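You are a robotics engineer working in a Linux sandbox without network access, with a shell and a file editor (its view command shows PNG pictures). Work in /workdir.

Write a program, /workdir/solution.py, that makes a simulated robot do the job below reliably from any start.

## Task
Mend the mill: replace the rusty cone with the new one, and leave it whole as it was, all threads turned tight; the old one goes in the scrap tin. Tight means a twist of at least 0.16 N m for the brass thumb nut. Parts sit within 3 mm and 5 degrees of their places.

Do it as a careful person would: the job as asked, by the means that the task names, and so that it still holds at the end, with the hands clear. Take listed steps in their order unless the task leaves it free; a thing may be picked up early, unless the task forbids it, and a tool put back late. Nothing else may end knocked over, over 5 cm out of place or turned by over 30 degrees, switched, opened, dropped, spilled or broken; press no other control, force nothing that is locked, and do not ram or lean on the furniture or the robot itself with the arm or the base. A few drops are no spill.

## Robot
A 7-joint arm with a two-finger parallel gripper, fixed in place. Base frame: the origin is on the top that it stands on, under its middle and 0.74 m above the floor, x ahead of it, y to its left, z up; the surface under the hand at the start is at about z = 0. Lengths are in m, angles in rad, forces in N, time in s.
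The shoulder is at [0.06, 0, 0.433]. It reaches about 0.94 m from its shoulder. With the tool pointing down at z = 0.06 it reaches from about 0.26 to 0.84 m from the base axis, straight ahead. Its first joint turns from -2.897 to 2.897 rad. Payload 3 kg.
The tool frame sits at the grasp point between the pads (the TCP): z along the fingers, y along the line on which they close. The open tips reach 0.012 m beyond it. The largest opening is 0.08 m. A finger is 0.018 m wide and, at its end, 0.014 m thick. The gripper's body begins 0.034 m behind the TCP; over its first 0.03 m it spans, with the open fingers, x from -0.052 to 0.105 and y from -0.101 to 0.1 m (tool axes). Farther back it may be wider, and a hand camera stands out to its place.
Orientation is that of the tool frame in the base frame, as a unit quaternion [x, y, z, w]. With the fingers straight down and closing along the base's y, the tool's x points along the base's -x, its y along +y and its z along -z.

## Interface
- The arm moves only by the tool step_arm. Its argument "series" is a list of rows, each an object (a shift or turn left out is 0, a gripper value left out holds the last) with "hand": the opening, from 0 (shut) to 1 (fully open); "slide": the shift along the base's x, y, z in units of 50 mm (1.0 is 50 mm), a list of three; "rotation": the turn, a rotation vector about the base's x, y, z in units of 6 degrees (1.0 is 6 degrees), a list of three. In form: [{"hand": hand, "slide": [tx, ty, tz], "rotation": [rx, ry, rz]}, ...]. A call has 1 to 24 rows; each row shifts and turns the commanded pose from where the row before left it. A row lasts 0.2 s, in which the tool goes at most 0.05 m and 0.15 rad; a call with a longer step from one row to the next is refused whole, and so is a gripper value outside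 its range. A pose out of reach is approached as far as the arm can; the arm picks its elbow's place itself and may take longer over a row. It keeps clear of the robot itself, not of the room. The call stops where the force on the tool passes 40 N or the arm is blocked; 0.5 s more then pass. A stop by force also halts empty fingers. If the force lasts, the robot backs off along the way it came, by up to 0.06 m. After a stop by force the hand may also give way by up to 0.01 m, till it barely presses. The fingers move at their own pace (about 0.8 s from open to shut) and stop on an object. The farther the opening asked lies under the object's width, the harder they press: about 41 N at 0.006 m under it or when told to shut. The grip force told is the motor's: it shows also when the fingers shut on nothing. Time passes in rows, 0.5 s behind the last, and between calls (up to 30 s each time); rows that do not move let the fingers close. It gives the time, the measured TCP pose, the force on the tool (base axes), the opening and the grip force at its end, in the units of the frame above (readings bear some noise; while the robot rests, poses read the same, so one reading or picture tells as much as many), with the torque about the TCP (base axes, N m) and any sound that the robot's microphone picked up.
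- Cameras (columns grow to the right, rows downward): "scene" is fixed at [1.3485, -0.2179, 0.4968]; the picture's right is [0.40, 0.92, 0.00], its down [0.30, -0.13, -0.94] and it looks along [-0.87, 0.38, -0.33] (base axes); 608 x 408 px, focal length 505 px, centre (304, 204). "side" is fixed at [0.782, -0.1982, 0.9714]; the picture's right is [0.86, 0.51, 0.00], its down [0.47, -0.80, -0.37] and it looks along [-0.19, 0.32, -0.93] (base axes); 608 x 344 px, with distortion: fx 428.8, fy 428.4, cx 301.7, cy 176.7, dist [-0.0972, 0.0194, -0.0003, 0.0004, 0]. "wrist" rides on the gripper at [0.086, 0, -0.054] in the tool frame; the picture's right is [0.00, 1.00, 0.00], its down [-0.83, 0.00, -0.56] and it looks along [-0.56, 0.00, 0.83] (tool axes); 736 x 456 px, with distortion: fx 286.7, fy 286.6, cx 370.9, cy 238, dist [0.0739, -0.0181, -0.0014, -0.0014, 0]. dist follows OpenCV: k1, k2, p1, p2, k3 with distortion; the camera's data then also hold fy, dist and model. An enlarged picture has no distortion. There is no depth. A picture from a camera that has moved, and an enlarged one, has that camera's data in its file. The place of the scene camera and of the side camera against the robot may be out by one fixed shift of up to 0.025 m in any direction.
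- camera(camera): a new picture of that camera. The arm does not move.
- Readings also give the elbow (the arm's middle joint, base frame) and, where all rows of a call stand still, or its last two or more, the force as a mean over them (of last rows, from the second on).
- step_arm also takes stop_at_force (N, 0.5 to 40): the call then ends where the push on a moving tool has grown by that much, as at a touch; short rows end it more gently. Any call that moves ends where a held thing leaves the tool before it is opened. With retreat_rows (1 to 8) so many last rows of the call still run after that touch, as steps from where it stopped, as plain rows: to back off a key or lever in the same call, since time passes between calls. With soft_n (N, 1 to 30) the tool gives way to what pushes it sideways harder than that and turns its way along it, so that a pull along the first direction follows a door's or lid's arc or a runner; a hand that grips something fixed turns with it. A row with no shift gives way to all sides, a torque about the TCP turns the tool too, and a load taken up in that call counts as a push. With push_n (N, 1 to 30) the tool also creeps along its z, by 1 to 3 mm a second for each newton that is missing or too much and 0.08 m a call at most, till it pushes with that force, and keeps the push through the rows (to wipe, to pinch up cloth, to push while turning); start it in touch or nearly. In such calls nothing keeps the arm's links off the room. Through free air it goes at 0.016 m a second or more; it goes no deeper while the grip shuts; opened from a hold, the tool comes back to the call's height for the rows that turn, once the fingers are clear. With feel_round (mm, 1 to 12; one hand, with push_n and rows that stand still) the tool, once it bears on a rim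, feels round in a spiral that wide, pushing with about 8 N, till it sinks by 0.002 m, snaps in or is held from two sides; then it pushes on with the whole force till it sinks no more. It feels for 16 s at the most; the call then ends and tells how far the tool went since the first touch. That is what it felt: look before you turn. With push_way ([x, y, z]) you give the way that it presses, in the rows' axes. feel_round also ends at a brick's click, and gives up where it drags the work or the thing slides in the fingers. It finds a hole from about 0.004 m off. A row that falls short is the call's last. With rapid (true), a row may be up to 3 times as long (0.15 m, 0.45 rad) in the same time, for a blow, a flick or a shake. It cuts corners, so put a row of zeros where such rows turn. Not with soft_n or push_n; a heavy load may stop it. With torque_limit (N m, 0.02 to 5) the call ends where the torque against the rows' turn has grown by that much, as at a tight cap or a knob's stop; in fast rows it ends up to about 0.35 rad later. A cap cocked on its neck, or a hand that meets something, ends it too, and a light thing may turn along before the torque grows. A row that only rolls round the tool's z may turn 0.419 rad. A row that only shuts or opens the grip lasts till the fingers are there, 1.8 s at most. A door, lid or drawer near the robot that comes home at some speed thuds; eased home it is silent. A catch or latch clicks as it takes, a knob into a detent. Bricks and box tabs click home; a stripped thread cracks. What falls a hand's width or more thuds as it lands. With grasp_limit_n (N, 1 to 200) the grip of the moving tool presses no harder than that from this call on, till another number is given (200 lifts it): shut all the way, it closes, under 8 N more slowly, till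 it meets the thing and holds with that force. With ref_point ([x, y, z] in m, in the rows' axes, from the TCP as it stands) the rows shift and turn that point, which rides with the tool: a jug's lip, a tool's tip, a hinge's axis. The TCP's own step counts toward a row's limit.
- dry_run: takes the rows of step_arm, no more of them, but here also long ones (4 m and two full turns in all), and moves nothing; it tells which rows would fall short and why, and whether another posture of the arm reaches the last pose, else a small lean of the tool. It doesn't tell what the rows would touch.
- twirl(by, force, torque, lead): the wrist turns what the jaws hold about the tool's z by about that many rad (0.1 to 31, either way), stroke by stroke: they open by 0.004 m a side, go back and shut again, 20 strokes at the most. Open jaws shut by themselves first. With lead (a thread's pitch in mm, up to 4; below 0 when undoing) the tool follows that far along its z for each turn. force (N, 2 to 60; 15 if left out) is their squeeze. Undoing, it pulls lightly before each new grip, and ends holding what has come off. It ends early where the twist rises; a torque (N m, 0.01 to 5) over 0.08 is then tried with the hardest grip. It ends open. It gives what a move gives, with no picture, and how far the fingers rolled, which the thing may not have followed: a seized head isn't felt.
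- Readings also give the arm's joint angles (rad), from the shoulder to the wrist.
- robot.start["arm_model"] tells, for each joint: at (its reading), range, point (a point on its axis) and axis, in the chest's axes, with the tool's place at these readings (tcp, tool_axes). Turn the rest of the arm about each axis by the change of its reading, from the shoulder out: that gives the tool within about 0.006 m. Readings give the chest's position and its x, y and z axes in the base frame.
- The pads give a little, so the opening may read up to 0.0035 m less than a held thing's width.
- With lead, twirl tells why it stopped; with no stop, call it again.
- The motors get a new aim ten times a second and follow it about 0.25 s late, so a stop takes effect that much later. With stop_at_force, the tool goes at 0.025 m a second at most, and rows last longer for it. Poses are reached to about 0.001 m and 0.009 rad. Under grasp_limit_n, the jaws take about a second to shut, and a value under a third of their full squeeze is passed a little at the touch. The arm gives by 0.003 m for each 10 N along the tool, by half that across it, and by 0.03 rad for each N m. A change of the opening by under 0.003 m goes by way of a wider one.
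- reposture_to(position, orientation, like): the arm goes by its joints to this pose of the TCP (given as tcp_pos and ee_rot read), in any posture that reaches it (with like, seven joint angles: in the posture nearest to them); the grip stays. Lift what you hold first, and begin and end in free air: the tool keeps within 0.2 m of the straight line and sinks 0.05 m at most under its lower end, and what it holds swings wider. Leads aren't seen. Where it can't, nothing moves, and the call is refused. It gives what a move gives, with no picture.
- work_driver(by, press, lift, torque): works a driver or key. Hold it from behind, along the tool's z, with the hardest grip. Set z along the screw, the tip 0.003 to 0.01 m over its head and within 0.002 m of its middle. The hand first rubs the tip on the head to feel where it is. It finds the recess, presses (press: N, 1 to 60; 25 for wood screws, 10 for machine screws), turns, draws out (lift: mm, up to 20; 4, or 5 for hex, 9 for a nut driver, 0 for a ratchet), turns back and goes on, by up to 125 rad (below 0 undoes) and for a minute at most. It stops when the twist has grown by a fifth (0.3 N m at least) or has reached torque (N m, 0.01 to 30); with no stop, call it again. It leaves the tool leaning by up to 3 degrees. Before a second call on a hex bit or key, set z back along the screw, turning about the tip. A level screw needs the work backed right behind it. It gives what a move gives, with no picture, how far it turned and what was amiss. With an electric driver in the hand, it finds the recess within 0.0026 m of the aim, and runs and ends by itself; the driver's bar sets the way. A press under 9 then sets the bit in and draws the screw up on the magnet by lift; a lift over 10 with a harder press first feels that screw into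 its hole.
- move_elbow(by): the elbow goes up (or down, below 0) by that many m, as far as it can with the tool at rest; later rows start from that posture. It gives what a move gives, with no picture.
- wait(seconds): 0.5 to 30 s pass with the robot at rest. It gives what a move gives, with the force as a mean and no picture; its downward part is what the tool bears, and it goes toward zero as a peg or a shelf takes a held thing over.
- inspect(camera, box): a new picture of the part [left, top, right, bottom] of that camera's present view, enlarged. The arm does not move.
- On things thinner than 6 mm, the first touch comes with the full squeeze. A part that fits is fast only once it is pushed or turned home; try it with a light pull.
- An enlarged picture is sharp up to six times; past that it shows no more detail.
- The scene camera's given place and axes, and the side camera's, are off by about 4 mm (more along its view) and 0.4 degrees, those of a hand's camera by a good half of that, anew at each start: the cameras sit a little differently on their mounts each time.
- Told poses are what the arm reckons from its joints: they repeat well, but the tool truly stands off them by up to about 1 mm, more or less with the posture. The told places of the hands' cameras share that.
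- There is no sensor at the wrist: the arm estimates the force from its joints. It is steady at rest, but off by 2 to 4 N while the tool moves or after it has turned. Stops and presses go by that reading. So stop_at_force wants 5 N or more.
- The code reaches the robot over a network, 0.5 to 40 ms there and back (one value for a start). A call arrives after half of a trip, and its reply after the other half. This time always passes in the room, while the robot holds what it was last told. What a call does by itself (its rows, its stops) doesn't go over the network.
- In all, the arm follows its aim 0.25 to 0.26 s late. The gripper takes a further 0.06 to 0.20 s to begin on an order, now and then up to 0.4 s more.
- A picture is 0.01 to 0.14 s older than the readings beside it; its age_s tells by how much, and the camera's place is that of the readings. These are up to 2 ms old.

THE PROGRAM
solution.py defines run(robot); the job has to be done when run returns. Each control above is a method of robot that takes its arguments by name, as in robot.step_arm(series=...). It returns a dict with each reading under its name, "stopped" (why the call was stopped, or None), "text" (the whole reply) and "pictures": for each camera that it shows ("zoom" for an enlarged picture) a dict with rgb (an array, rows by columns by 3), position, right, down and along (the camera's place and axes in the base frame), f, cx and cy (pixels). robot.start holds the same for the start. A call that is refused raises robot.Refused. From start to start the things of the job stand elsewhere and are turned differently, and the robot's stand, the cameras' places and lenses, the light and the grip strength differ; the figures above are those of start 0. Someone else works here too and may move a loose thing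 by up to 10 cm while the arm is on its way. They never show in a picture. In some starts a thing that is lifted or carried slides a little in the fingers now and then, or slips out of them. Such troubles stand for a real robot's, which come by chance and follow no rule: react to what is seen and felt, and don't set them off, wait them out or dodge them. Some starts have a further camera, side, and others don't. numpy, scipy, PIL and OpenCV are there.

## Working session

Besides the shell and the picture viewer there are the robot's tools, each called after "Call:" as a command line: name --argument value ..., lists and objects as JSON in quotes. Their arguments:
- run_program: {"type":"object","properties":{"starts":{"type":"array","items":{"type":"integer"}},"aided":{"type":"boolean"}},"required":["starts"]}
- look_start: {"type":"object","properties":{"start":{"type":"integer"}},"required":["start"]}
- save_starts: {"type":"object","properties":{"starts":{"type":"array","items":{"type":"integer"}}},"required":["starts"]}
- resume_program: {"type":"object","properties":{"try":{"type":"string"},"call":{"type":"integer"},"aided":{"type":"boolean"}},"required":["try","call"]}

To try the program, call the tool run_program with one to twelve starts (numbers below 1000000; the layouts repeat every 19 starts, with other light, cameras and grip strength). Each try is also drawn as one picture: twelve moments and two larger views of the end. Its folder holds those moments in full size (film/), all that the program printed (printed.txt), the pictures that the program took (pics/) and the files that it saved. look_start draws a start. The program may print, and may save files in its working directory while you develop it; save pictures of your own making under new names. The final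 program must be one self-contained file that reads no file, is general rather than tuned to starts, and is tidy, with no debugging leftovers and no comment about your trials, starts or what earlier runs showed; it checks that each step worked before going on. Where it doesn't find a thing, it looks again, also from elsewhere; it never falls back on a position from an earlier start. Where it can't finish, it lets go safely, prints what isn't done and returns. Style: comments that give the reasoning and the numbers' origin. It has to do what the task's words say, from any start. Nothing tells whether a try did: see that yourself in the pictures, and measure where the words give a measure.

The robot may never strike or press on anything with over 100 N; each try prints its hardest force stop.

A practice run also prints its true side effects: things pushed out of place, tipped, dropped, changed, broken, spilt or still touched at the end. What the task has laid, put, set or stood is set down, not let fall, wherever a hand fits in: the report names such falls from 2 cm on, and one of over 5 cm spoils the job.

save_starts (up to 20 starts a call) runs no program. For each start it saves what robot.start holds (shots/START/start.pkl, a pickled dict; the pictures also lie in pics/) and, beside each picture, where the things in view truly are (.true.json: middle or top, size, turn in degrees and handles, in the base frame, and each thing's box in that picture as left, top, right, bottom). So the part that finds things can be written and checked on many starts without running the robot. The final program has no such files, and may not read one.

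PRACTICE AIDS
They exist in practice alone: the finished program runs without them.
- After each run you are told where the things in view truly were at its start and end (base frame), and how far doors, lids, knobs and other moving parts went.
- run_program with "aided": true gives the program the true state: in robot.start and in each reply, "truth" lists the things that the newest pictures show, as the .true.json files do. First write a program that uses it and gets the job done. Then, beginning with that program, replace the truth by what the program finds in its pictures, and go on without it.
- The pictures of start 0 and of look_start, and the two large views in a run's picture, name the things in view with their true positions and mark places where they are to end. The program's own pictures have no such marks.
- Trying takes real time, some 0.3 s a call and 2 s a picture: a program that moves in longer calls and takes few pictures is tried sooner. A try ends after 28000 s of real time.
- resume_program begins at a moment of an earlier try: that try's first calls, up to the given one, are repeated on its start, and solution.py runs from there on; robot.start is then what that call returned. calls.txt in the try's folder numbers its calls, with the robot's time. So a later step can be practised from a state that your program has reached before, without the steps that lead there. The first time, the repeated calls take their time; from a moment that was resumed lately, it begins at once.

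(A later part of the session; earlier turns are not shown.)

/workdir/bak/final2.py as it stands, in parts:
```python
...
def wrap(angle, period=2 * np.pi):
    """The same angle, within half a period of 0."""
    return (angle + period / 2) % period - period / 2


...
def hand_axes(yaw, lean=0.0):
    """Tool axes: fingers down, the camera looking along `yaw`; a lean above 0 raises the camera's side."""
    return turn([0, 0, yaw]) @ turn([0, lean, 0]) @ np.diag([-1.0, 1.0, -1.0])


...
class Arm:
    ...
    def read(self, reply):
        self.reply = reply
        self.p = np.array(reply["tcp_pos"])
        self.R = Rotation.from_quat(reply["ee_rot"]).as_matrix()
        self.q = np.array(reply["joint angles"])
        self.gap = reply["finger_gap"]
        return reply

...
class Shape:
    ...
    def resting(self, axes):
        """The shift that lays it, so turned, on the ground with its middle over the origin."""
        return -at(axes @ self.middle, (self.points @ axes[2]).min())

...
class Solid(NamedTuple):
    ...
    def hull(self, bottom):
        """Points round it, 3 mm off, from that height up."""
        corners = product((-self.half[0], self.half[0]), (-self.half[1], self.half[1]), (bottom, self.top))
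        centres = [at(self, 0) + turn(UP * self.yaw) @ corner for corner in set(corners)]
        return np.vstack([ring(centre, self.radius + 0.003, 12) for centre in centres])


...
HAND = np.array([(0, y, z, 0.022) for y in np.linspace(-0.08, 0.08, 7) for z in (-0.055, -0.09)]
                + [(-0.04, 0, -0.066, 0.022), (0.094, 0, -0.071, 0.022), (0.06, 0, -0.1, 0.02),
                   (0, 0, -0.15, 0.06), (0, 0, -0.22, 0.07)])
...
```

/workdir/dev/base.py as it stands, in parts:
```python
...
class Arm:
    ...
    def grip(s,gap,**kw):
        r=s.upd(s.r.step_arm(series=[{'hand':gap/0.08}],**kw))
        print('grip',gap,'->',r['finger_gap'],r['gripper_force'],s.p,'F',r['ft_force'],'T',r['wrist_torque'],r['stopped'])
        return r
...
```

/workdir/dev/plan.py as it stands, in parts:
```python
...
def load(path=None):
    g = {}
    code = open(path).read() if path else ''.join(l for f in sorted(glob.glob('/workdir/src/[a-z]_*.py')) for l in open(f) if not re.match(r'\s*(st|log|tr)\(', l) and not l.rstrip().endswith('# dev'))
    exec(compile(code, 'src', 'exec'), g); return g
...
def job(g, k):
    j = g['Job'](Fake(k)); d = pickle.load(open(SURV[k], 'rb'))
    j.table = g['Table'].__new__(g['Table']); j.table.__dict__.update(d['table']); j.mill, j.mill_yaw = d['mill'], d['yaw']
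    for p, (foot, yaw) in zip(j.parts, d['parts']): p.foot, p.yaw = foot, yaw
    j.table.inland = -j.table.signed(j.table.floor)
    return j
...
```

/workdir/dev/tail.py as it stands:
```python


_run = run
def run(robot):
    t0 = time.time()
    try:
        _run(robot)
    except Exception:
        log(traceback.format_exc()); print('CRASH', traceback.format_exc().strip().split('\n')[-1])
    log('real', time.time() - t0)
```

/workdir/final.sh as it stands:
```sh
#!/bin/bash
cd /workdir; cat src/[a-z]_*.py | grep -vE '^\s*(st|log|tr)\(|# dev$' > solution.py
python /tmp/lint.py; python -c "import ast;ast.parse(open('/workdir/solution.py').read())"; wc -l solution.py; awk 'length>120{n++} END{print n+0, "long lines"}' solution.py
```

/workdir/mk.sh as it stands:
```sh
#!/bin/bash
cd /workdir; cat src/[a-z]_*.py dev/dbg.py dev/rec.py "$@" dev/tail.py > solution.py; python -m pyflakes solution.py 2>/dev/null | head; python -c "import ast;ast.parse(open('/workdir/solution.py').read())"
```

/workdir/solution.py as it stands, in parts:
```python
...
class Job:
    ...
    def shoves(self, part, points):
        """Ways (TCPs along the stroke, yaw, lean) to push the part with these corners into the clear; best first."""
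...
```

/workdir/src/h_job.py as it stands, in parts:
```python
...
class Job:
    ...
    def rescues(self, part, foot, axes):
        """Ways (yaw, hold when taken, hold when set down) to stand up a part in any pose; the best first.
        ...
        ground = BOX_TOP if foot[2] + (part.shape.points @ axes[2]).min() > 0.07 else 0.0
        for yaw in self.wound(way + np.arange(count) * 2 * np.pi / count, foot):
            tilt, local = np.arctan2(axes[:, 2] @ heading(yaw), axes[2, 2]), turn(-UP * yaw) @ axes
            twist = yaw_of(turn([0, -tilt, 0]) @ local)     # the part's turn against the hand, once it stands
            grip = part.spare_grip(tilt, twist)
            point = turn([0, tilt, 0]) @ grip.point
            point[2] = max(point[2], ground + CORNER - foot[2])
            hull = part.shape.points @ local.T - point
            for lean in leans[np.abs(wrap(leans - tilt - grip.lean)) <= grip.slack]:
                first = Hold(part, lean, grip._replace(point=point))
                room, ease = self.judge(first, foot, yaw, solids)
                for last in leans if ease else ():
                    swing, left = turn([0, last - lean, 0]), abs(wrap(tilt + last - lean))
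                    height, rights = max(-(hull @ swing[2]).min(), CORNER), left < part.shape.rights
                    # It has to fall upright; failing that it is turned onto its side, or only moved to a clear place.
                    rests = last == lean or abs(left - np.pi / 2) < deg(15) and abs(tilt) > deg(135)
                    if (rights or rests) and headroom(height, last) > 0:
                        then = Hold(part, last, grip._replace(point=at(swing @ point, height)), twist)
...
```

```bash
cd /workdir && for r in 059 060; do echo == $r; grep -vE "locate|parking_place|check|TRUE|pose new" runs/${r}_start4204/log.txt | sed -E 's/tcp \[[^]]*\]//; s/ +/ /g; s/real [0-9]+//' | cut -c1-130 | head -48; done
```

```text
== 059
 close look new cone [0.3725 0.4727 0. ] [np.float64(0.57), np.float64(0.45), np.float64(0.44)]
rescue new cone -> False t 480.8 
 shove new cone [0.431 0.45 0.0175] [0.3513 0.457 0.0175] [72.2872 0. ]
 # new cone MOVED [0.307 0.493 0.013] by [-0.064 0.018 0. ] yaw -76 tilt 97 t 507.6 gap 0.0
shoved [0.3515 0.4567 0.0176] yaw 72.3 F [0.4, -2.2, -0.5] gap 0.0 q [ 1. 0.8 -0. 2.1 0.1 0.2 -0.3] t 507.6 
shove new cone -> True t 507.6 
 close look new cone [0.3079 0.4919 0. ] [np.float64(0.49), np.float64(0.44), np.float64(0.33)]
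 askew new cone yaw, lean, last [41.0169 5. 80. ] [0.2643 0.4537 0.0323] [-0.001 0. 0.0623]
 best yaw new cone [0.046 2.12 ]
touched [0.2638 0.4534 0.0431] yaw 41.6 F [-0.7, 0.1, 0.2] gap 0.0399 q [ 1. 0.7 0.1 2.2 -0.1 0.3 0.5] t 553.5 stopped in row 3: t
rescue new cone -> True t 553.5 
 close look new cone [0.3065 0.4906 0. ] [np.float64(0.59), np.float64(0.37), np.float64(0.35)]
 askew new cone yaw, lean, last [103.7385 -7.5 -7.5 ] [0.302 0.5097 0.0155] [0.0616 0. 0.0155]
 best yaw new cone [-0.015 0.083]
 best yaw new cone [-0.007 0.083]
 best yaw new cone [ 0.043 -0.441]
 best yaw new cone [-0.015 0.083]
 best yaw new cone [-0.007 0.083]
 best yaw new cone [ 0.043 -0.441]
 # new cone HELD [0.0171 0. 0.0002] yaw -180 tilt 97 t 608.9
 # new cone SLID [ 0.0167 -0.0005 0.0005] by [-0.0004 -0.0005 0.0004] yaw -175 tilt 93 t 615.0 gap 0.0183
 # new cone free [0.362 0.4 0.013] yaw 164 tilt 97 t 627.9
set_down -> True t 627.9 
rescue new cone -> True t 630.2 
 best yaw new cone [ 0.044 -0.445]
pick new cone -> False t 636.4 
 close look new cone [0.3589 0.4035 0. ] [np.float64(0.4), np.float64(0.35), np.float64(0.34)]
 close look new cone [0.1024 0.6171 0. ] [np.float64(0.29), np.float64(0.26), np.float64(0.26)]
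 close look new cone [0.3794 0.3777 0. ] [np.float64(0.67), np.float64(0.43), np.float64(0.41)]
 askew new cone yaw, lean, last [164.0491 -15. 80. ] [0.3784 0.3972 0.0155] [0.0029 0. 0.062 ]
 best yaw new cone [0.046 2.526]
 best yaw new cone [0.046 2.526]
 # new cone HELD [-0.0152 0.0008 0.0078] yaw 2 tilt 97 t 764.5
 # new cone SLID [-0.0147 0.0007 0.0078] by [ 0.0006 -0.0001 0. ] yaw 179 tilt 82 t 765.8 gap 0.0183
 # new cone SLID [-0.017 -0.0007 0.0069] by [-0.0023 -0.0015 -0.0009] yaw 180 tilt 2 t 778.1 gap 0.0183
 # new cone free [0.348 0.366 0.045] yaw 164 tilt 0 t 792.0
set_down -> True t 792.0 
rescue new cone -> True t 794.3 
 best yaw new cone [0.046 2.525]
pick new cone -> True t 820.7 
 best yaw new cone [0.037 0.768]
 # new cone HELD [0.0007 0.0004 0.0297] yaw 19 tilt 0 t 824.1
lower [0.198 0.3679 0.1582] yaw 43.9 F [0.1, -0.1, -1.7] gap 0.0186 q [ 1. 0.2 0.1 2.7 -0.2 0.2 0.6] t 850.6 stopped in row 3: the
 above seat 0.0002
 # new cone free [0.198 0.367 0.128] yaw 64 tilt 0 t 851.6
mount -> True t 851.6 
.47214102745056
== 060
 close look new cone [0.3253 0.5258 0. ] [np.float64(0.57), np.float64(0.4), np.float64(0.39)]
rescue new cone -> False t 410.8 
 shove new cone [0.2973 0.5918 0.0175] [0.3311 0.5193 0.0175] [33.9961 0. ]
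 # new cone MOVED [0.352 0.477 0.013] by [ 0.027 -0.054 0. ] yaw -36 tilt 97 t 436.0 gap 0.0
shoved [0.3314 0.5178 0.0171] yaw 34.0 F [0.5, -0.1, 0.3] gap 0.0 q [ 1. 0.9 0.1 1.9 -0.2 0.3 0.6] t 436.0 
shove new cone -> True t 436.0 
 close look new cone [0.353 0.4775 0. ] [np.float64(0.66), np.float64(0.4), np.float64(0.36)]
rescue new cone -> False t 467.7 
 shove new cone [0.4064 0.4397 0.0175] [0.3409 0.4856 0.0175] [13.9166 0. ]
 # new cone MOVED [0.282 0.499 0.013] by [-0.07 0.022 0. ] yaw -14 tilt 97 t 491.6 gap 0.0
 # rusty cone MOVED [0.398 0.554 0.049] by [-0.001 0.002 0. ] yaw -135 tilt 0 t 491.6 gap 0.0
 # scrap MOVED [0.401 0.558 0.004] by [-0.001 0.002 0. ] yaw -57 tilt 0 t 491.6 gap 0.0
 # scrap tin MOVED [0.401 0.558 0.015] by [-0.001 0.002 0. ] yaw -57 tilt 0 t 491.6 gap 0.0
shoved [0.3404 0.485 0.0163] yaw 13.9 F [1.2, -0.7, -1.3] gap 0.0 q [ 1.1 0.9 -0. 2. 0.2 0.3 0.7] t 491.6 
shove new cone -> True t 491.6 
 close look new cone [0.286 0.5007 0. ] [np.float64(0.67), np.float64(0.44), np.float64(0.4)]
 askew new cone yaw, lean, last [-14.4209 35. 35. ] [0.2648 0.5043 0.0155] [-0.0616 0. 0.0155]
 best yaw new cone [0.015 3.32 ]
 best yaw new cone [0.036 3.32 ]
 # new cone MOVED [0.279 0.498 0.013] by [-0.003 -0.001 0. ] yaw -15 tilt 97 t 540.8 gap 0.0399
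touched [0.2651 0.5046 0.0217] yaw -14.5 F [0.0, -0.4, 1.8] gap 0.0399 q [0.7 0.9 0.3 1.9 0.5 0.6 0.7] t 540.8 stopped in row 4: t
rescue new cone -> True t 540.8 
 close look new cone [0.2808 0.4987 0. ] [np.float64(0.62), np.float64(0.42), np.float64(0.41)]
 askew new cone yaw, lean, last [-14.325 37.5 37.5 ] [0.2619 0.5036 0.0155] [-0.0617 0. 0.0157]
 best yaw new cone [-0.027 4.186]
 best yaw new cone [-0.003 4.186]
 best yaw new cone [-0.006 4.186]
 best yaw new cone [0.015 4.186]
 best yaw new cone [0.035 4.186]
touched [0.2626 0.5046 0.0235] yaw -14.5 F [0.5, 0.4, 0.3] gap 0.0399 q [1. 0.9 0.1 1.9 0.8 0.8 0.5] t 593.7 stopped in row 3: the
rescue new cone -> True t 593.7 
 # new cone MOVED [0.276 0.498 0.013] by [-0.003 0. 0. ] yaw -15 tilt 97 t 597.8 gap 0.0399
 close look new cone [0.3525 0.6149 0. ] [np.float64(0.44), np.float64(0.38), np.float64(0.38)]
 close look new cone [0.2777 0.5018 0. ] [np.float64(0.62), np.float64(0.43), np.float64(0.42)]
 askew new cone yaw, lean, last [-15.0649 40. 40. ] [0.2591 0.5033 0.0155] [-0.0618 0. 0.0164]
 best yaw new cone [-0.022 3.602]
 best yaw new cone [-0.027 3.602]
 best yaw new cone [-0.017 3.602]
 best yaw new cone [-0.003 3.602]
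 best yaw new cone [0.015 3.602]
 best yaw new cone [-0.006 3.602]
 best yaw new cone [0.049 4.125]
touched [0.2605 0.5038 0.0253] yaw -15.4 F [0.1, 0.0, 1.4] gap 0.0399 q [0.9 0.9 0.1 1.9 0.8 0.8 0.5] t 670.2 stopped in row 3: th
rescue new cone -> True t 670.2 
 close look new cone [0.2758 0.4983 0. ] [np.float64(0.64), np.float64(0.41), np.float64(0.39)]
 askew new cone yaw, lean, last [-15.1817 42.5 42.5 ] [0.257 0.5036 0.0155] [-0.0618 0. 0.0162]
 best yaw new cone [-0.022 3.709]
 best yaw new cone [-0.027 3.709]
```

```bash
cd /workdir && python3 - <<'E'
p='src/h_job.py'
s=open(p).read()
old='''            for lean in leans[np.abs(wrap(leans - tilt - grip.lean)) <= grip.slack]:
'''
new=old+'''                body = HAND[:, :3] @ hand_axes(0, lean).T
                if np.any(np.linalg.norm(hull[:, None] - body, axis=-1) < HAND[:, 3]):      # it would land on the part
                    continue
'''
assert s.count(old)==1; s=s.replace(old,new)
open(p,'w').write(s)
E
cat > dev/t_self.py <<'E'
from plan import *
G = [load('/workdir/bak/final2.py'), load()]
for name, tilt in [('new', (0, 97, 0)), ('new', (0, 0, 0)), ('new', (0, 20, 0)), ('hopper', (0, 66, 0)), ('hopper', (0, 0, 0)), ('hopper', (0, 11, 0)), ('hopper', (0, 180, 0)), ('lid', (0, 0, 0)), ('lid', (0, 15, 0)), ('lid', (0, 180, 0)), ('nut', (0, 0, 0)), ('nut', (0, 90, 0)), ('nut', (0, 180, 0)), ('crank', (0, 0, 0)), ('crank', (90, 0, 0)), ('crank', (-90, 0, 0)), ('crank', (0, 165, 0))]:
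    row = []
    for g in G:
        j = job(g, 4); part = getattr(j, name); j.new.foot = j.tin.foot = None; part.foot = None; o = []
        for yaw in (0.5, 2.0, 3.6):
            axes = g['turn'](g['UP'] * yaw) @ g['turn'](np.radians(tilt)); foot = j.mill + [0.13, -0.15, 0] + part.shape.resting(axes)
            R = j.rescues(part, foot, axes); o.append('%4d(%s)' % (len(R), R and '%.0f>%.0f' % (np.degrees(R[0][1].lean), np.degrees(R[0][2].lean))))
        row.append(' '.join(o))
    print('%-7s%-14s' % (name, tilt), ' | '.join(row) if row[0] != row[1] else 'same ' + row[0])
E
cd dev && python3 t_self.py && rm -f /tmp/parked_*.pkl && time OMP_NUM_THREADS=1 OPENBLAS_NUM_THREADS=1 python3 mc.py
```

```text
new    (0, 97, 0)       70(38>-55)   28(-15>-15)  129(-22>75) |   70(38>-55)   18(-15>-15)  124(-22>75)
new    (0, 0, 0)      same 5261(0>0) 5369(0>0) 5387(0>0)
new    (0, 20, 0)     same  600(0>-20)  969(0>-20)  715(-20>0)
hopper (0, 66, 0)     same  486(20>-45)   33(0>65)  366(-18>48)
hopper (0, 0, 0)      same 1590(45>45) 1677(45>45) 1593(45>45)
hopper (0, 11, 0)     same   60(35>25)  313(35>45)  240(30>40)
hopper (0, 180, 0)    same 1661(-45>60) 1793(-45>60) 1759(-45>60)
lid    (0, 0, 0)      same 5697(7>7) 5925(7>7) 5791(7>7)
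lid    (0, 15, 0)     same  670(0>-15)  871(-2>12)  626(0>15)
lid    (0, 180, 0)    same 1416(-38>68) 1487(-38>68) 1462(-38>68)
nut    (0, 0, 0)      same 5140(-10>-10) 5361(-10>-10) 5268(10>10)
nut    (0, 90, 0)     same   53(40>-30)   52(-10>50)   78(-30>50)
nut    (0, 180, 0)    same  297(48>-32)  321(-30>50)  302(-30>50)
crank  (0, 0, 0)      2011(0>0) 2167(0>0) 1966(0>0) | 1717(0>0) 1978(0>0) 1966(0>0)
crank  (90, 0, 0)     same  227(-30>58)  177(-30>58)   53(22>-38)
crank  (-90, 0, 0)    same   42(2>60)   25(28>28)  231(-30>58)
crank  (0, 165, 0)     215(25>-65)  171(25>-65)  272(-15>72) |  215(25>-65)  148(25>-65)  269(-15>72)
Counter({'ok': 200, 'dead': 6, 'loop': 3}) pushes [(0, 158), (1, 26), (2, 13), (3, 1), (5, 1), (6, 1)] slowest 56 s
contacts Counter({'mill': 83, 'map': 32, 'tin': 23, 'lid': 20, 'crank': 17, 'nut': 14, 'hopper': 13, 'new cone': 7})
failed [(('nut', (0, 0), 'mill'), 2), (('new cone', (0, 97), 'map'), 2), (('new cone', (0, 97), 'mill'), 1), (('nut', (0, 180), 'mill'), 1), (('nut', (0, 0), 'new cone'), 1), (('crank', (90, 0), 'mill'), 1), (('hopper', (0, 0), 'mill'), 1)]
real	5m58.400s
user	11m21.251s
sys	0m1.139s
```

```bash
cd /workdir && ./mk.sh dev/e31.py
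```

```text
(no output)
```

Call:
resume_program --try "056_start4204" --call 218 --aided true

```text
start 4204: the program ran to its end; ended at 756 s after 152 calls; force stops 0; side effects: none; picture: runs/061_start4204/film.png
truly, at the start (base frame, m): new cone middle [0.319, 0.415, 0.045], turned -80.0 degrees; brass hopper middle [0.198, 0.368, 0.117], turned 45.0 degrees; hopper lid middle [0.198, 0.368, 0.146], turned 45.0 degrees; mill crank middle [0.223, 0.393, 0.176], turned 45.0 degrees; brass thumb nut middle [0.198, 0.368, 0.182], turned 45.0 degrees; scrap top [0.399, 0.552, 0.004], turned -55.0 degrees; poppy mill leaflet middle [-0.061, 0.467, 0.133], turned 38.0 degrees
truly, at the end (base frame, m): new cone middle [0.198, 0.367, 0.128], turned 32.0 degrees; brass hopper middle [0.273, 0.217, 0.024], turned 45.0 degrees; hopper lid middle [0.319, 0.652, 0.012], turned 44.0 degrees; mill crank middle [0.447, 0.421, 0.019], turned 44.0 degrees; brass thumb nut middle [0.379, 0.293, 0.008], turned 26.0 degrees; rusty cone middle [0.394, 0.563, 0.049], turned -140.0 degrees; scrap top [0.397, 0.566, 0.004], turned -62.0 degrees; poppy mill leaflet middle [-0.061, 0.467, 0.133], turned 38.0 degrees; scrap tin middle [0.397, 0.566, 0.015], turned -62.0 degrees
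looking for the new cone
looking for the new cone
looking for the new cone
looking for the new cone
looking for the new cone
mounted True
```

```bash
cd /workdir && grep -E "askew|touched|^shove |MOVED|STOP|mount" runs/061_start4204/log.txt | sed -E 's/tcp \[[^]]*\]//; s/ +/ /g; s/real [0-9]+//' | cut -c1-110 | head -24; ./final.sh | tail -2; diff bak/final2.py solution.py | grep '^>'
```

```text
 # new cone MOVED [0.37 0.469 0.013] by [ 0.045 -0.062 0. ] yaw -51 tilt 97 t 437.9 gap 0.0
shove new cone -> True t 437.9 
 # new cone MOVED [0.294 0.491 0.013] by [-0.076 0.022 0. ] yaw -36 tilt 97 t 498.5 gap 0.0
 # rusty cone MOVED [0.394 0.563 0.049] by [-0.005 0.011 0. ] yaw -140 tilt 0 t 498.5 gap 0.0
 # scrap MOVED [0.397 0.566 0.004] by [-0.005 0.01 0. ] yaw -62 tilt 0 t 498.5 gap 0.0
 # scrap tin MOVED [0.397 0.566 0.015] by [-0.005 0.01 0. ] yaw -62 tilt 0 t 498.5 gap 0.0
shove new cone -> True t 498.5 
 # new cone MOVED [0.228 0.507 0.013] by [-0.066 0.016 0. ] yaw -10 tilt 97 t 559.6 gap 0.0
shove new cone -> True t 559.6 
 # new cone MOVED [0.241 0.553 0.013] by [0.013 0.046 0. ] yaw -45 tilt 97 t 621.3 gap 0.0
shove new cone -> True t 621.3 
 askew new cone yaw, lean, last [135.3059 22.5 -55. ] [0.2284 0.5655 0.0155] [0.0143 0. 0.0656]
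mount -> True t 752.0 
1810 solution.py
0 long lines
>                 body = HAND[:, :3] @ hand_axes(0, lean).T
>                 if np.any(np.linalg.norm(hull[:, None] - body, axis=-1) < HAND[:, 3]):      # it would land on the part
>                     continue
>         for way, length in product(map(heading, self.body.yaw + np.arange(36) * deg(10)), (0.07, 0.035, 0.02)):
>             goal, across = middle + length * way, np.cross(UP, way)
>                 merit -= 0.3 * np.linalg.norm(goal - self.within_reach(goal))
>                 # The fingers are 0.01 m thick to their middle, and come down 0.01 m behind it.
>                 steps = np.linspace(-0.02, length - 0.01, 3) + ((points - middle) @ way).min()
>                 # A push off its middle turns it more than it moves it, but that too gets it away from a wall.
>                 for side, share in [(across, 0.0), *product((across, -across), (0.4, 0.8))]:
>                     start = middle + side * share * ((points - middle) @ side).max()
>                     ranked.append((merit - 0.06 * share, start + np.outer(steps, way)))
>         poses = product(heights, self.kin.bearing(middle) - np.linspace(*ROLLS[::2], 17), deg([0, 25, -25, 45, -45]))
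>         poses = [pose for pose in poses if self.kin.posture(middle + UP * pose[0], *pose[1:]) is not None]
>         poses.sort(key=lambda pose: (pose[0], abs(pose[2])))        # low and upright is best
>         strokes = np.array([stroke for _, stroke in sorted(ranked, key=lambda plan: -plan[0])]).reshape(-1, 3, 3)
>         rooms = [table.clearance(*hand_balls(strokes[:, 0] + UP * height, yaw, lean, 0.0), solids + itself, 0.4)
>                  for height, yaw, lean in poses]
>         for index, pose in np.argwhere(np.transpose(rooms) > 0.002)[:1500]:     # judging more would take minutes
>             height, yaw, lean = poses[pose]
>             hold = Hold(part, lean, Grip(UP * height, 0.0, 0.0))
>             if all(self.judge(hold, place, yaw, solids)[1] for place in strokes[index][::-1]):
>                 yield strokes[index] + UP * height, yaw, lean
>         # Merits are in metres of room for the hand. Near the mill is best, but a part that slips must not roll off
>         # the table (only the crank can't roll), nor fall onto other things on its way: a cone topples at a nudge.
>         merit += (0.03 if part is self.crank else 0.2) * np.minimum(table.lookup(table.inland, feet), 0.2)
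```

```bash
cd /workdir && cp solution.py bak/final3.py && rm -rf bak/src10 && cp -r src bak/src10 && cd dev && python3 - <<'E'
from plan import *
g = load('/workdir/solution.py'); j = job(g, 4); part = j.nut; part.foot = None
for where in ([0.0, -0.5, 0], [0.45, 0.05, 0], [-0.42, 0, 0], [0.13, -0.15, 0]):
    t0 = time.time(); S = next(j.shoves(part, j.mill + where + part.shape.points), None); print(where, S is not None, '%.1f s' % (time.time() - t0))
E
```

```text
[0.0, -0.5, 0] False 0.4 s
[0.45, 0.05, 0] False 0.8 s
[-0.42, 0, 0] False 2.2 s
[0.13, -0.15, 0] True 3.6 s
```

Call:
run_program --starts '[5301,5302,5303,5304,5305,5306,5307,5308,5309,5310,5311,5312]'

```text
start 5301: the program ran to its end; ended at 681 s after 382 calls; force stops 0; side effects: none; picture: runs/062_start5301/film.png
truly, at the start (base frame, m): new cone middle [0.715, 0.081, 0.045], turned -3.0 degrees; brass hopper middle [0.55, 0.12, 0.117], turned 0.0 degrees; hopper lid middle [0.55, 0.12, 0.146], turned 0.0 degrees; mill crank middle [0.585, 0.12, 0.176], turned 0.0 degrees; brass thumb nut middle [0.55, 0.12, 0.182], turned 0.0 degrees; scrap top [0.792, 0.193, 0.004], turned 0.0 degrees
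truly, at the end (base frame, m): new cone middle [0.55, 0.12, 0.128], turned 0.0 degrees; brass hopper middle [0.55, 0.12, 0.117], turned 3.0 degrees; hopper lid middle [0.55, 0.12, 0.146], turned 0.0 degrees; mill crank middle [0.585, 0.119, 0.176], turned 0.0 degrees; brass thumb nut middle [0.55, 0.12, 0.182], turned -179.0 degrees; rusty cone middle [0.768, 0.186, 0.049], turned 95.0 degrees; scrap top [0.792, 0.193, 0.004], turned 0.0 degrees; poppy mill leaflet middle [0.635, 0.398, 0.133], turned 0.0 degrees; scrap tin middle [0.792, 0.193, 0.015], turned 0.0 degrees
The mill is mended, its nut is tight, and the rusty cone is in the tin.

start 5302: the program ran to its end; ended at 830 s after 469 calls; force stops 0; side effects: none; picture: runs/062_start5302/film.png
truly, at the start (base frame, m): new cone middle [0.686, 0.104, 0.045], turned 143.0 degrees; brass hopper middle [0.5, 0.12, 0.117], turned 0.0 degrees; hopper lid middle [0.5, 0.12, 0.146], turned 0.0 degrees; mill crank middle [0.535, 0.12, 0.176], turned 0.0 degrees; brass thumb nut middle [0.5, 0.12, 0.182], turned 0.0 degrees; scrap top [0.748, 0.241, 0.004], turned 4.0 degrees; poppy mill leaflet middle [0.383, 0.38, 0.133], turned 8.0 degrees
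truly, at the end (base frame, m): new cone middle [0.5, 0.12, 0.128], turned -180.0 degrees; brass hopper middle [0.5, 0.12, 0.117], turned -6.0 degrees; hopper lid middle [0.5, 0.119, 0.146], turned 0.0 degrees; mill crank middle [0.535, 0.12, 0.176], turned 0.0 degrees; brass thumb nut middle [0.5, 0.12, 0.182], turned -179.0 degrees; rusty cone middle [0.747, 0.239, 0.049], turned -62.0 degrees; scrap top [0.748, 0.241, 0.004], turned 4.0 degrees; poppy mill leaflet middle [0.383, 0.38, 0.133], turned 8.0 degrees; scrap tin middle [0.748, 0.241, 0.015], turned 4.0 degrees
the lid slipped out of the fingers
looking for the lid
the hopper slipped out of the fingers
looking for the hopper
The mill is mended, its nut is tight, and the rusty cone is in the tin.

start 5303: the program ran to its end; ended at 668 s after 376 calls; force stops 0; side effects: none; picture: runs/062_start5303/film.png
truly, at the start (base frame, m): new cone middle [0.648, 0.04, 0.045], turned 80.0 degrees; brass hopper middle [0.5, 0.12, 0.117], turned 0.0 degrees; hopper lid middle [0.5, 0.12, 0.146], turned 0.0 degrees; mill crank middle [0.535, 0.12, 0.176], turned 0.0 degrees; brass thumb nut middle [0.5, 0.12, 0.182], turned 0.0 degrees; scrap top [0.711, 0.179, 0.004], turned 83.0 degrees; poppy mill leaflet middle [0.496, 0.46, 0.133], turned -1.0 degrees
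truly, at the end (base frame, m): new cone middle [0.5, 0.12, 0.128], turned 90.0 degrees; brass hopper middle [0.499, 0.119, 0.117], turned 1.0 degrees; hopper lid middle [0.5, 0.119, 0.146], turned -3.0 degrees; mill crank middle [0.535, 0.12, 0.176], turned 0.0 degrees; brass thumb nut middle [0.5, 0.12, 0.182], turned -179.0 degrees; rusty cone middle [0.71, 0.177, 0.049], turned -179.0 degrees; scrap top [0.711, 0.179, 0.004], turned 83.0 degrees; scrap tin middle [0.711, 0.179, 0.015], turned 83.0 degrees; poppy mill leaflet middle [0.496, 0.46, 0.133], turned -1.0 degrees
The mill is mended, its nut is tight, and the rusty cone is in the tin.

start 5304: the program ran to its end; ended at 714 s after 406 calls; force stops 0; side effects: none; picture: runs/062_start5304/film.png
truly, at the start (base frame, m): new cone middle [0.415, 0.364, 0.045], turned -175.0 degrees; brass hopper middle [0.304, 0.403, 0.117], turned 45.0 degrees; hopper lid middle [0.304, 0.403, 0.146], turned 45.0 degrees; mill crank middle [0.329, 0.428, 0.176], turned 45.0 degrees; brass thumb nut middle [0.304, 0.403, 0.182], turned 45.0 degrees; scrap top [0.607, 0.516, 0.004], turned 21.0 degrees
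truly, at the end (base frame, m): new cone middle [0.304, 0.403, 0.128], turned -135.0 degrees; brass hopper middle [0.304, 0.402, 0.117], turned 46.0 degrees; hopper lid middle [0.304, 0.403, 0.146], turned 45.0 degrees; mill crank middle [0.329, 0.428, 0.176], turned 45.0 degrees; brass thumb nut middle [0.304, 0.403, 0.182], turned -134.0 degrees; rusty cone middle [0.608, 0.516, 0.049], turned -32.0 degrees; scrap top [0.607, 0.516, 0.004], turned 21.0 degrees; poppy mill leaflet middle [0.055, 0.497, 0.133], turned 47.0 degrees
looking for the lid
The mill is mended, its nut is tight, and the rusty cone is in the tin.

start 5305: the program ran to its end; ended at 731 s after 418 calls; force stops 0; side effects: none; picture: runs/062_start5305/film.png
truly, at the start (base frame, m): new cone middle [0.759, 0.1, 0.045], turned -29.0 degrees; brass hopper middle [0.55, 0.12, 0.117], turned 0.0 degrees; hopper lid middle [0.55, 0.12, 0.146], turned 0.0 degrees; mill crank middle [0.585, 0.12, 0.176], turned 0.0 degrees; brass thumb nut middle [0.55, 0.12, 0.182], turned 0.0 degrees; scrap top [0.804, -0.015, 0.004], turned -9.0 degrees; poppy mill leaflet middle [0.525, 0.379, 0.133], turned -13.0 degrees
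truly, at the end (base frame, m): new cone middle [0.55, 0.12, 0.128], turned -1.0 degrees; brass hopper middle [0.55, 0.119, 0.117], turned 0.0 degrees; hopper lid middle [0.55, 0.12, 0.146], turned 0.0 degrees; mill crank middle [0.585, 0.12, 0.176], turned -1.0 degrees; brass thumb nut middle [0.55, 0.12, 0.182], turned -179.0 degrees; rusty cone middle [0.805, -0.017, 0.049], turned 44.0 degrees; scrap top [0.804, -0.015, 0.004], turned -9.0 degrees; poppy mill leaflet middle [0.525, 0.379, 0.133], turned -13.0 degrees; scrap tin middle [0.804, -0.015, 0.015], turned -9.0 degrees
looking for the tin
looking for the hopper
The mill is mended, its nut is tight, and the rusty cone is in the tin.

start 5306: the program ran to its end; ended at 689 s after 394 calls; force stops 0; side effects: none; picture: runs/062_start5306/film.png
truly, at the start (base frame, m): new cone middle [0.319, 0.415, 0.045], turned -80.0 degrees; brass hopper middle [0.198, 0.368, 0.117], turned 45.0 degrees; hopper lid middle [0.198, 0.368, 0.146], turned 45.0 degrees; mill crank middle [0.223, 0.393, 0.176], turned 45.0 degrees; brass thumb nut middle [0.198, 0.368, 0.182], turned 45.0 degrees; scrap top [0.399, 0.552, 0.004], turned -55.0 degrees; poppy mill leaflet middle [-0.061, 0.467, 0.133], turned 38.0 degrees
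truly, at the end (base frame, m): new cone middle [0.198, 0.368, 0.128], turned -45.0 degrees; brass hopper middle [0.198, 0.368, 0.117], turned 46.0 degrees; hopper lid middle [0.198, 0.368, 0.146], turned 45.0 degrees; mill crank middle [0.223, 0.393, 0.176], turned 45.0 degrees; brass thumb nut middle [0.198, 0.368, 0.182], turned -134.0 degrees; rusty cone middle [0.4, 0.551, 0.049], turned -136.0 degrees; scrap top [0.399, 0.552, 0.004], turned -55.0 degrees; poppy mill leaflet middle [-0.061, 0.467, 0.133], turned 38.0 degrees; scrap tin middle [0.399, 0.552, 0.015], turned -55.0 degrees
The mill is mended, its nut is tight, and the rusty cone is in the tin.

start 5307: the program ran to its end; ended at 924 s after 508 calls; force stops 1, the hardest at 40 N; side effects: none; picture: runs/062_start5307/film.png
truly, at the start (base frame, m): new cone middle [-0.01, -0.521, 0.045], turned -85.0 degrees; brass hopper middle [0.12, -0.35, 0.117], turned -90.0 degrees; hopper lid middle [0.12, -0.35, 0.146], turned -90.0 degrees; mill crank middle [0.12, -0.385, 0.176], turned -90.0 degrees; brass thumb nut middle [0.12, -0.35, 0.182], turned -90.0 degrees; scrap top [0.168, -0.705, 0.004], turned -59.0 degrees; poppy mill leaflet middle [0.466, -0.438, 0.133], turned -92.0 degrees
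truly, at the end (base frame, m): new cone middle [0.12, -0.35, 0.128], turned 0.0 degrees; brass hopper middle [0.12, -0.349, 0.117], turned -84.0 degrees; hopper lid middle [0.12, -0.35, 0.146], turned -90.0 degrees; mill crank middle [0.12, -0.385, 0.176], turned -90.0 degrees; brass thumb nut middle [0.12, -0.35, 0.182], turned -30.0 degrees; rusty cone middle [0.169, -0.704, 0.049], turned 85.0 degrees; scrap top [0.168, -0.705, 0.004], turned -59.0 degrees; poppy mill leaflet middle [0.466, -0.438, 0.133], turned -92.0 degrees
the hopper slipped out of the fingers
looking for the hopper
the new cone slipped out of the fingers
looking for the new cone
The mill is mended, its nut is tight, and the rusty cone is in the tin.

start 5308: the program ran to its end; ended at 698 s after 381 calls; force stops 1, the hardest at 40 N; side effects: none; picture: runs/062_start5308/film.png
truly, at the start (base frame, m): new cone middle [0.155, 0.497, 0.045], turned -72.0 degrees; brass hopper middle [0.233, 0.403, 0.117], turned 45.0 degrees; hopper lid middle [0.233, 0.403, 0.146], turned 45.0 degrees; mill crank middle [0.258, 0.428, 0.176], turned 45.0 degrees; brass thumb nut middle [0.233, 0.403, 0.182], turned 45.0 degrees; scrap top [0.367, 0.623, 0.004], turned 176.0 degrees; poppy mill leaflet middle [0.064, 0.68, 0.133], turned 48.0 degrees
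truly, at the end (base frame, m): new cone middle [0.233, 0.403, 0.128], turned -46.0 degrees; brass hopper middle [0.234, 0.402, 0.117], turned 50.0 degrees; hopper lid middle [0.233, 0.403, 0.146], turned 44.0 degrees; mill crank middle [0.258, 0.428, 0.176], turned 44.0 degrees; brass thumb nut middle [0.233, 0.403, 0.182], turned -137.0 degrees; rusty cone middle [0.369, 0.621, 0.049], turned -130.0 degrees; scrap top [0.367, 0.623, 0.004], turned 176.0 degrees; poppy mill leaflet middle [0.064, 0.68, 0.133], turned 48.0 degrees; scrap tin middle [0.367, 0.623, 0.015], turned 176.0 degrees
The mill is mended, its nut is tight, and the rusty cone is in the tin.

start 5309: the program ran to its end; ended at 709 s after 402 calls; force stops 0; side effects: none; picture: runs/062_start5309/film.png
truly, at the start (base frame, m): new cone middle [0.606, -0.322, 0.045], turned 109.0 degrees; brass hopper middle [0.403, -0.233, 0.117], turned -45.0 degrees; hopper lid middle [0.403, -0.233, 0.146], turned -45.0 degrees; mill crank middle [0.428, -0.258, 0.176], turned -45.0 degrees; brass thumb nut middle [0.403, -0.233, 0.182], turned -45.0 degrees; scrap top [0.616, -0.498, 0.004], turned -23.0 degrees
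truly, at the end (base frame, m): new cone middle [0.403, -0.234, 0.128], turned 44.0 degrees; brass hopper middle [0.403, -0.233, 0.117], turned -46.0 degrees; hopper lid middle [0.403, -0.233, 0.146], turned -46.0 degrees; mill crank middle [0.427, -0.259, 0.176], turned -46.0 degrees; brass thumb nut middle [0.403, -0.233, 0.182], turned 14.0 degrees; rusty cone middle [0.615, -0.497, 0.049], turned 125.0 degrees; scrap top [0.616, -0.498, 0.004], turned -23.0 degrees; poppy mill leaflet middle [0.594, -0.103, 0.133], turned -43.0 degrees
The mill is mended, its nut is tight, and the rusty cone is in the tin.

start 5310: the program ran to its end; ended at 693 s after 399 calls; force stops 0; side effects: none; picture: runs/062_start5310/film.png
truly, at the start (base frame, m): new cone middle [0.689, 0.082, 0.045], turned 46.0 degrees; brass hopper middle [0.55, 0.12, 0.117], turned 0.0 degrees; hopper lid middle [0.55, 0.12, 0.146], turned 0.0 degrees; mill crank middle [0.585, 0.12, 0.176], turned 0.0 degrees; brass thumb nut middle [0.55, 0.12, 0.182], turned 0.0 degrees; scrap top [0.835, 0.056, 0.004], turned -71.0 degrees
truly, at the end (base frame, m): new cone middle [0.55, 0.12, 0.128], turned 0.0 degrees; brass hopper middle [0.55, 0.12, 0.117], turned 1.0 degrees; hopper lid middle [0.55, 0.12, 0.146], turned 2.0 degrees; mill crank middle [0.585, 0.119, 0.176], turned 0.0 degrees; brass thumb nut middle [0.55, 0.12, 0.182], turned -179.0 degrees; rusty cone middle [0.811, 0.052, 0.049], turned 16.0 degrees; scrap top [0.835, 0.056, 0.004], turned -71.0 degrees; poppy mill leaflet middle [0.55, 0.369, 0.133], turned -14.0 degrees; scrap tin middle [0.835, 0.056, 0.015], turned -71.0 degrees
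looking for the lid
The mill is mended, its nut is tight, and the rusty cone is in the tin.

start 5311: the program ran to its end; ended at 761 s after 427 calls; force stops 0; side effects: none; picture: runs/062_start5311/film.png
truly, at the start (base frame, m): new cone middle [0.431, -0.2, 0.045], turned -54.0 degrees; brass hopper middle [0.332, -0.233, 0.117], turned -45.0 degrees; hopper lid middle [0.332, -0.233, 0.146], turned -45.0 degrees; mill crank middle [0.357, -0.258, 0.176], turned -45.0 degrees; brass thumb nut middle [0.332, -0.233, 0.182], turned -45.0 degrees; scrap top [0.47, -0.395, 0.004], turned 133.0 degrees; scrap tin middle [0.47, -0.395, 0.015], turned 133.0 degrees
truly, at the end (base frame, m): new cone middle [0.332, -0.233, 0.128], turned -135.0 degrees; brass hopper middle [0.332, -0.233, 0.117], turned -45.0 degrees; hopper lid middle [0.333, -0.233, 0.146], turned -46.0 degrees; mill crank middle [0.357, -0.258, 0.176], turned -45.0 degrees; brass thumb nut middle [0.332, -0.233, 0.182], turned 14.0 degrees; rusty cone middle [0.468, -0.395, 0.049], turned 123.0 degrees; scrap top [0.47, -0.395, 0.004], turned 133.0 degrees; poppy mill leaflet middle [0.594, -0.127, 0.133], turned -53.0 degrees; scrap tin middle [0.47, -0.395, 0.015], turned 133.0 degrees
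the rusty cone slipped out of the fingers
looking for the rusty cone
looking for the hopper
The mill is mended, its nut is tight, and the rusty cone is in the tin.

start 5312: the program ran to its end; ended at 693 s after 390 calls; force stops 0; side effects: none; picture: runs/062_start5312/film.png
truly, at the start (base frame, m): new cone middle [0.432, 0.011, 0.045], turned -58.0 degrees; brass hopper middle [0.45, 0.12, 0.117], turned 0.0 degrees; hopper lid middle [0.45, 0.12, 0.146], turned 0.0 degrees; mill crank middle [0.485, 0.12, 0.176], turned 0.0 degrees; brass thumb nut middle [0.45, 0.12, 0.182], turned 0.0 degrees; scrap top [0.698, 0.007, 0.004], turned -39.0 degrees
truly, at the end (base frame, m): new cone middle [0.45, 0.12, 0.128], turned -91.0 degrees; brass hopper middle [0.45, 0.119, 0.117], turned 1.0 degrees; hopper lid middle [0.45, 0.119, 0.146], turned 0.0 degrees; mill crank middle [0.485, 0.119, 0.176], turned -1.0 degrees; brass thumb nut middle [0.45, 0.12, 0.182], turned 180.0 degrees; rusty cone middle [0.695, 0.006, 0.049], turned 47.0 degrees; scrap top [0.698, 0.007, 0.004], turned -39.0 degrees; poppy mill leaflet middle [0.431, 0.338, 0.133], turned -12.0 degrees; scrap tin middle [0.698, 0.007, 0.015], turned -39.0 degrees
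The mill is mended, its nut is tight, and the rusty cone is in the tin.
```

```bash
cd /workdir && for s in 5307 5308; do echo == $s; awk 'NF>4' runs/062_start$s/calls.txt | head -3; grep -c . runs/062_start$s/calls.txt; grep -i -n -E "force|stop" runs/062_start$s/calls.txt runs/062_start$s/printed.txt | head -5 | cut -c1-200; done; ls runs/062_start5308 runs/062_start5308/film; tail -62 runs/062_start5308/calls.txt | awk '{printf "%s:%.1f ", $1,$2}'; echo;  tail -62 runs/056_start4206/calls.txt | awk '{printf "%s:%.1f ", $1,$2}'
```

```text
== 5307
508
== 5308
381
runs/062_start5308:
calls.txt
film
film.png
pics
printed.txt
solution.py

runs/062_start5308/film:
00_0s.png
01_26s.png
02_62s.png
03_88s.png
04_112s.png
05_164s.png
06_208s.png
07_294s.png
08_370s.png
09_475s.png
10_659s.png
11_698s.png
320:592.0 321:594.8 322:595.5 323:596.2 324:597.7 325:601.2 326:602.1 327:604.8 328:605.5 329:606.3 330:607.6 331:611.1 332:612.4 333:615.1 334:615.8 335:616.5 336:618.1 337:621.6 338:622.5 339:625.2 340:625.9 341:626.6 342:628.1 343:631.6 344:632.6 345:635.3 346:636.0 347:637.5 348:641.0 349:642.4 350:645.1 351:645.9 352:646.6 353:648.1 354:651.6 355:652.5 356:653.8 357:659.1 358:660.8 359:661.8 360:666.1 361:667.2 362:668.0 363:668.9 364:670.4 365:671.5 366:672.6 367:674.6 368:675.7 369:676.6 370:677.3 371:678.2 372:680.1 373:681.1 374:682.4 375:686.7 376:687.8 377:692.4 378:693.5 379:694.3 380:695.2 381:697.7 
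318:592.9 319:594.2 320:597.8 321:599.2 322:602.0 323:602.7 324:603.4 325:604.8 326:608.3 327:609.4 328:612.2 329:612.9 330:613.6 331:614.4 332:615.7 333:619.2 334:620.2 335:622.9 336:623.6 337:624.4 338:625.1 339:626.4 340:630.0 341:631.1 342:633.8 343:634.6 344:635.9 345:639.4 346:640.4 347:643.1 348:643.8 349:644.6 350:645.3 351:646.6 352:650.3 353:651.4 354:652.7 355:658.1 356:659.8 357:661.0 358:665.2 359:666.4 360:667.2 361:668.3 362:669.9 363:671.0 364:672.1 365:673.9 366:674.8 367:675.5 368:676.3 369:677.2 370:678.8 371:679.7 372:681.1 373:685.4 374:686.5 375:691.1 376:692.3 377:693.1 378:694.2 379:696.7 
```

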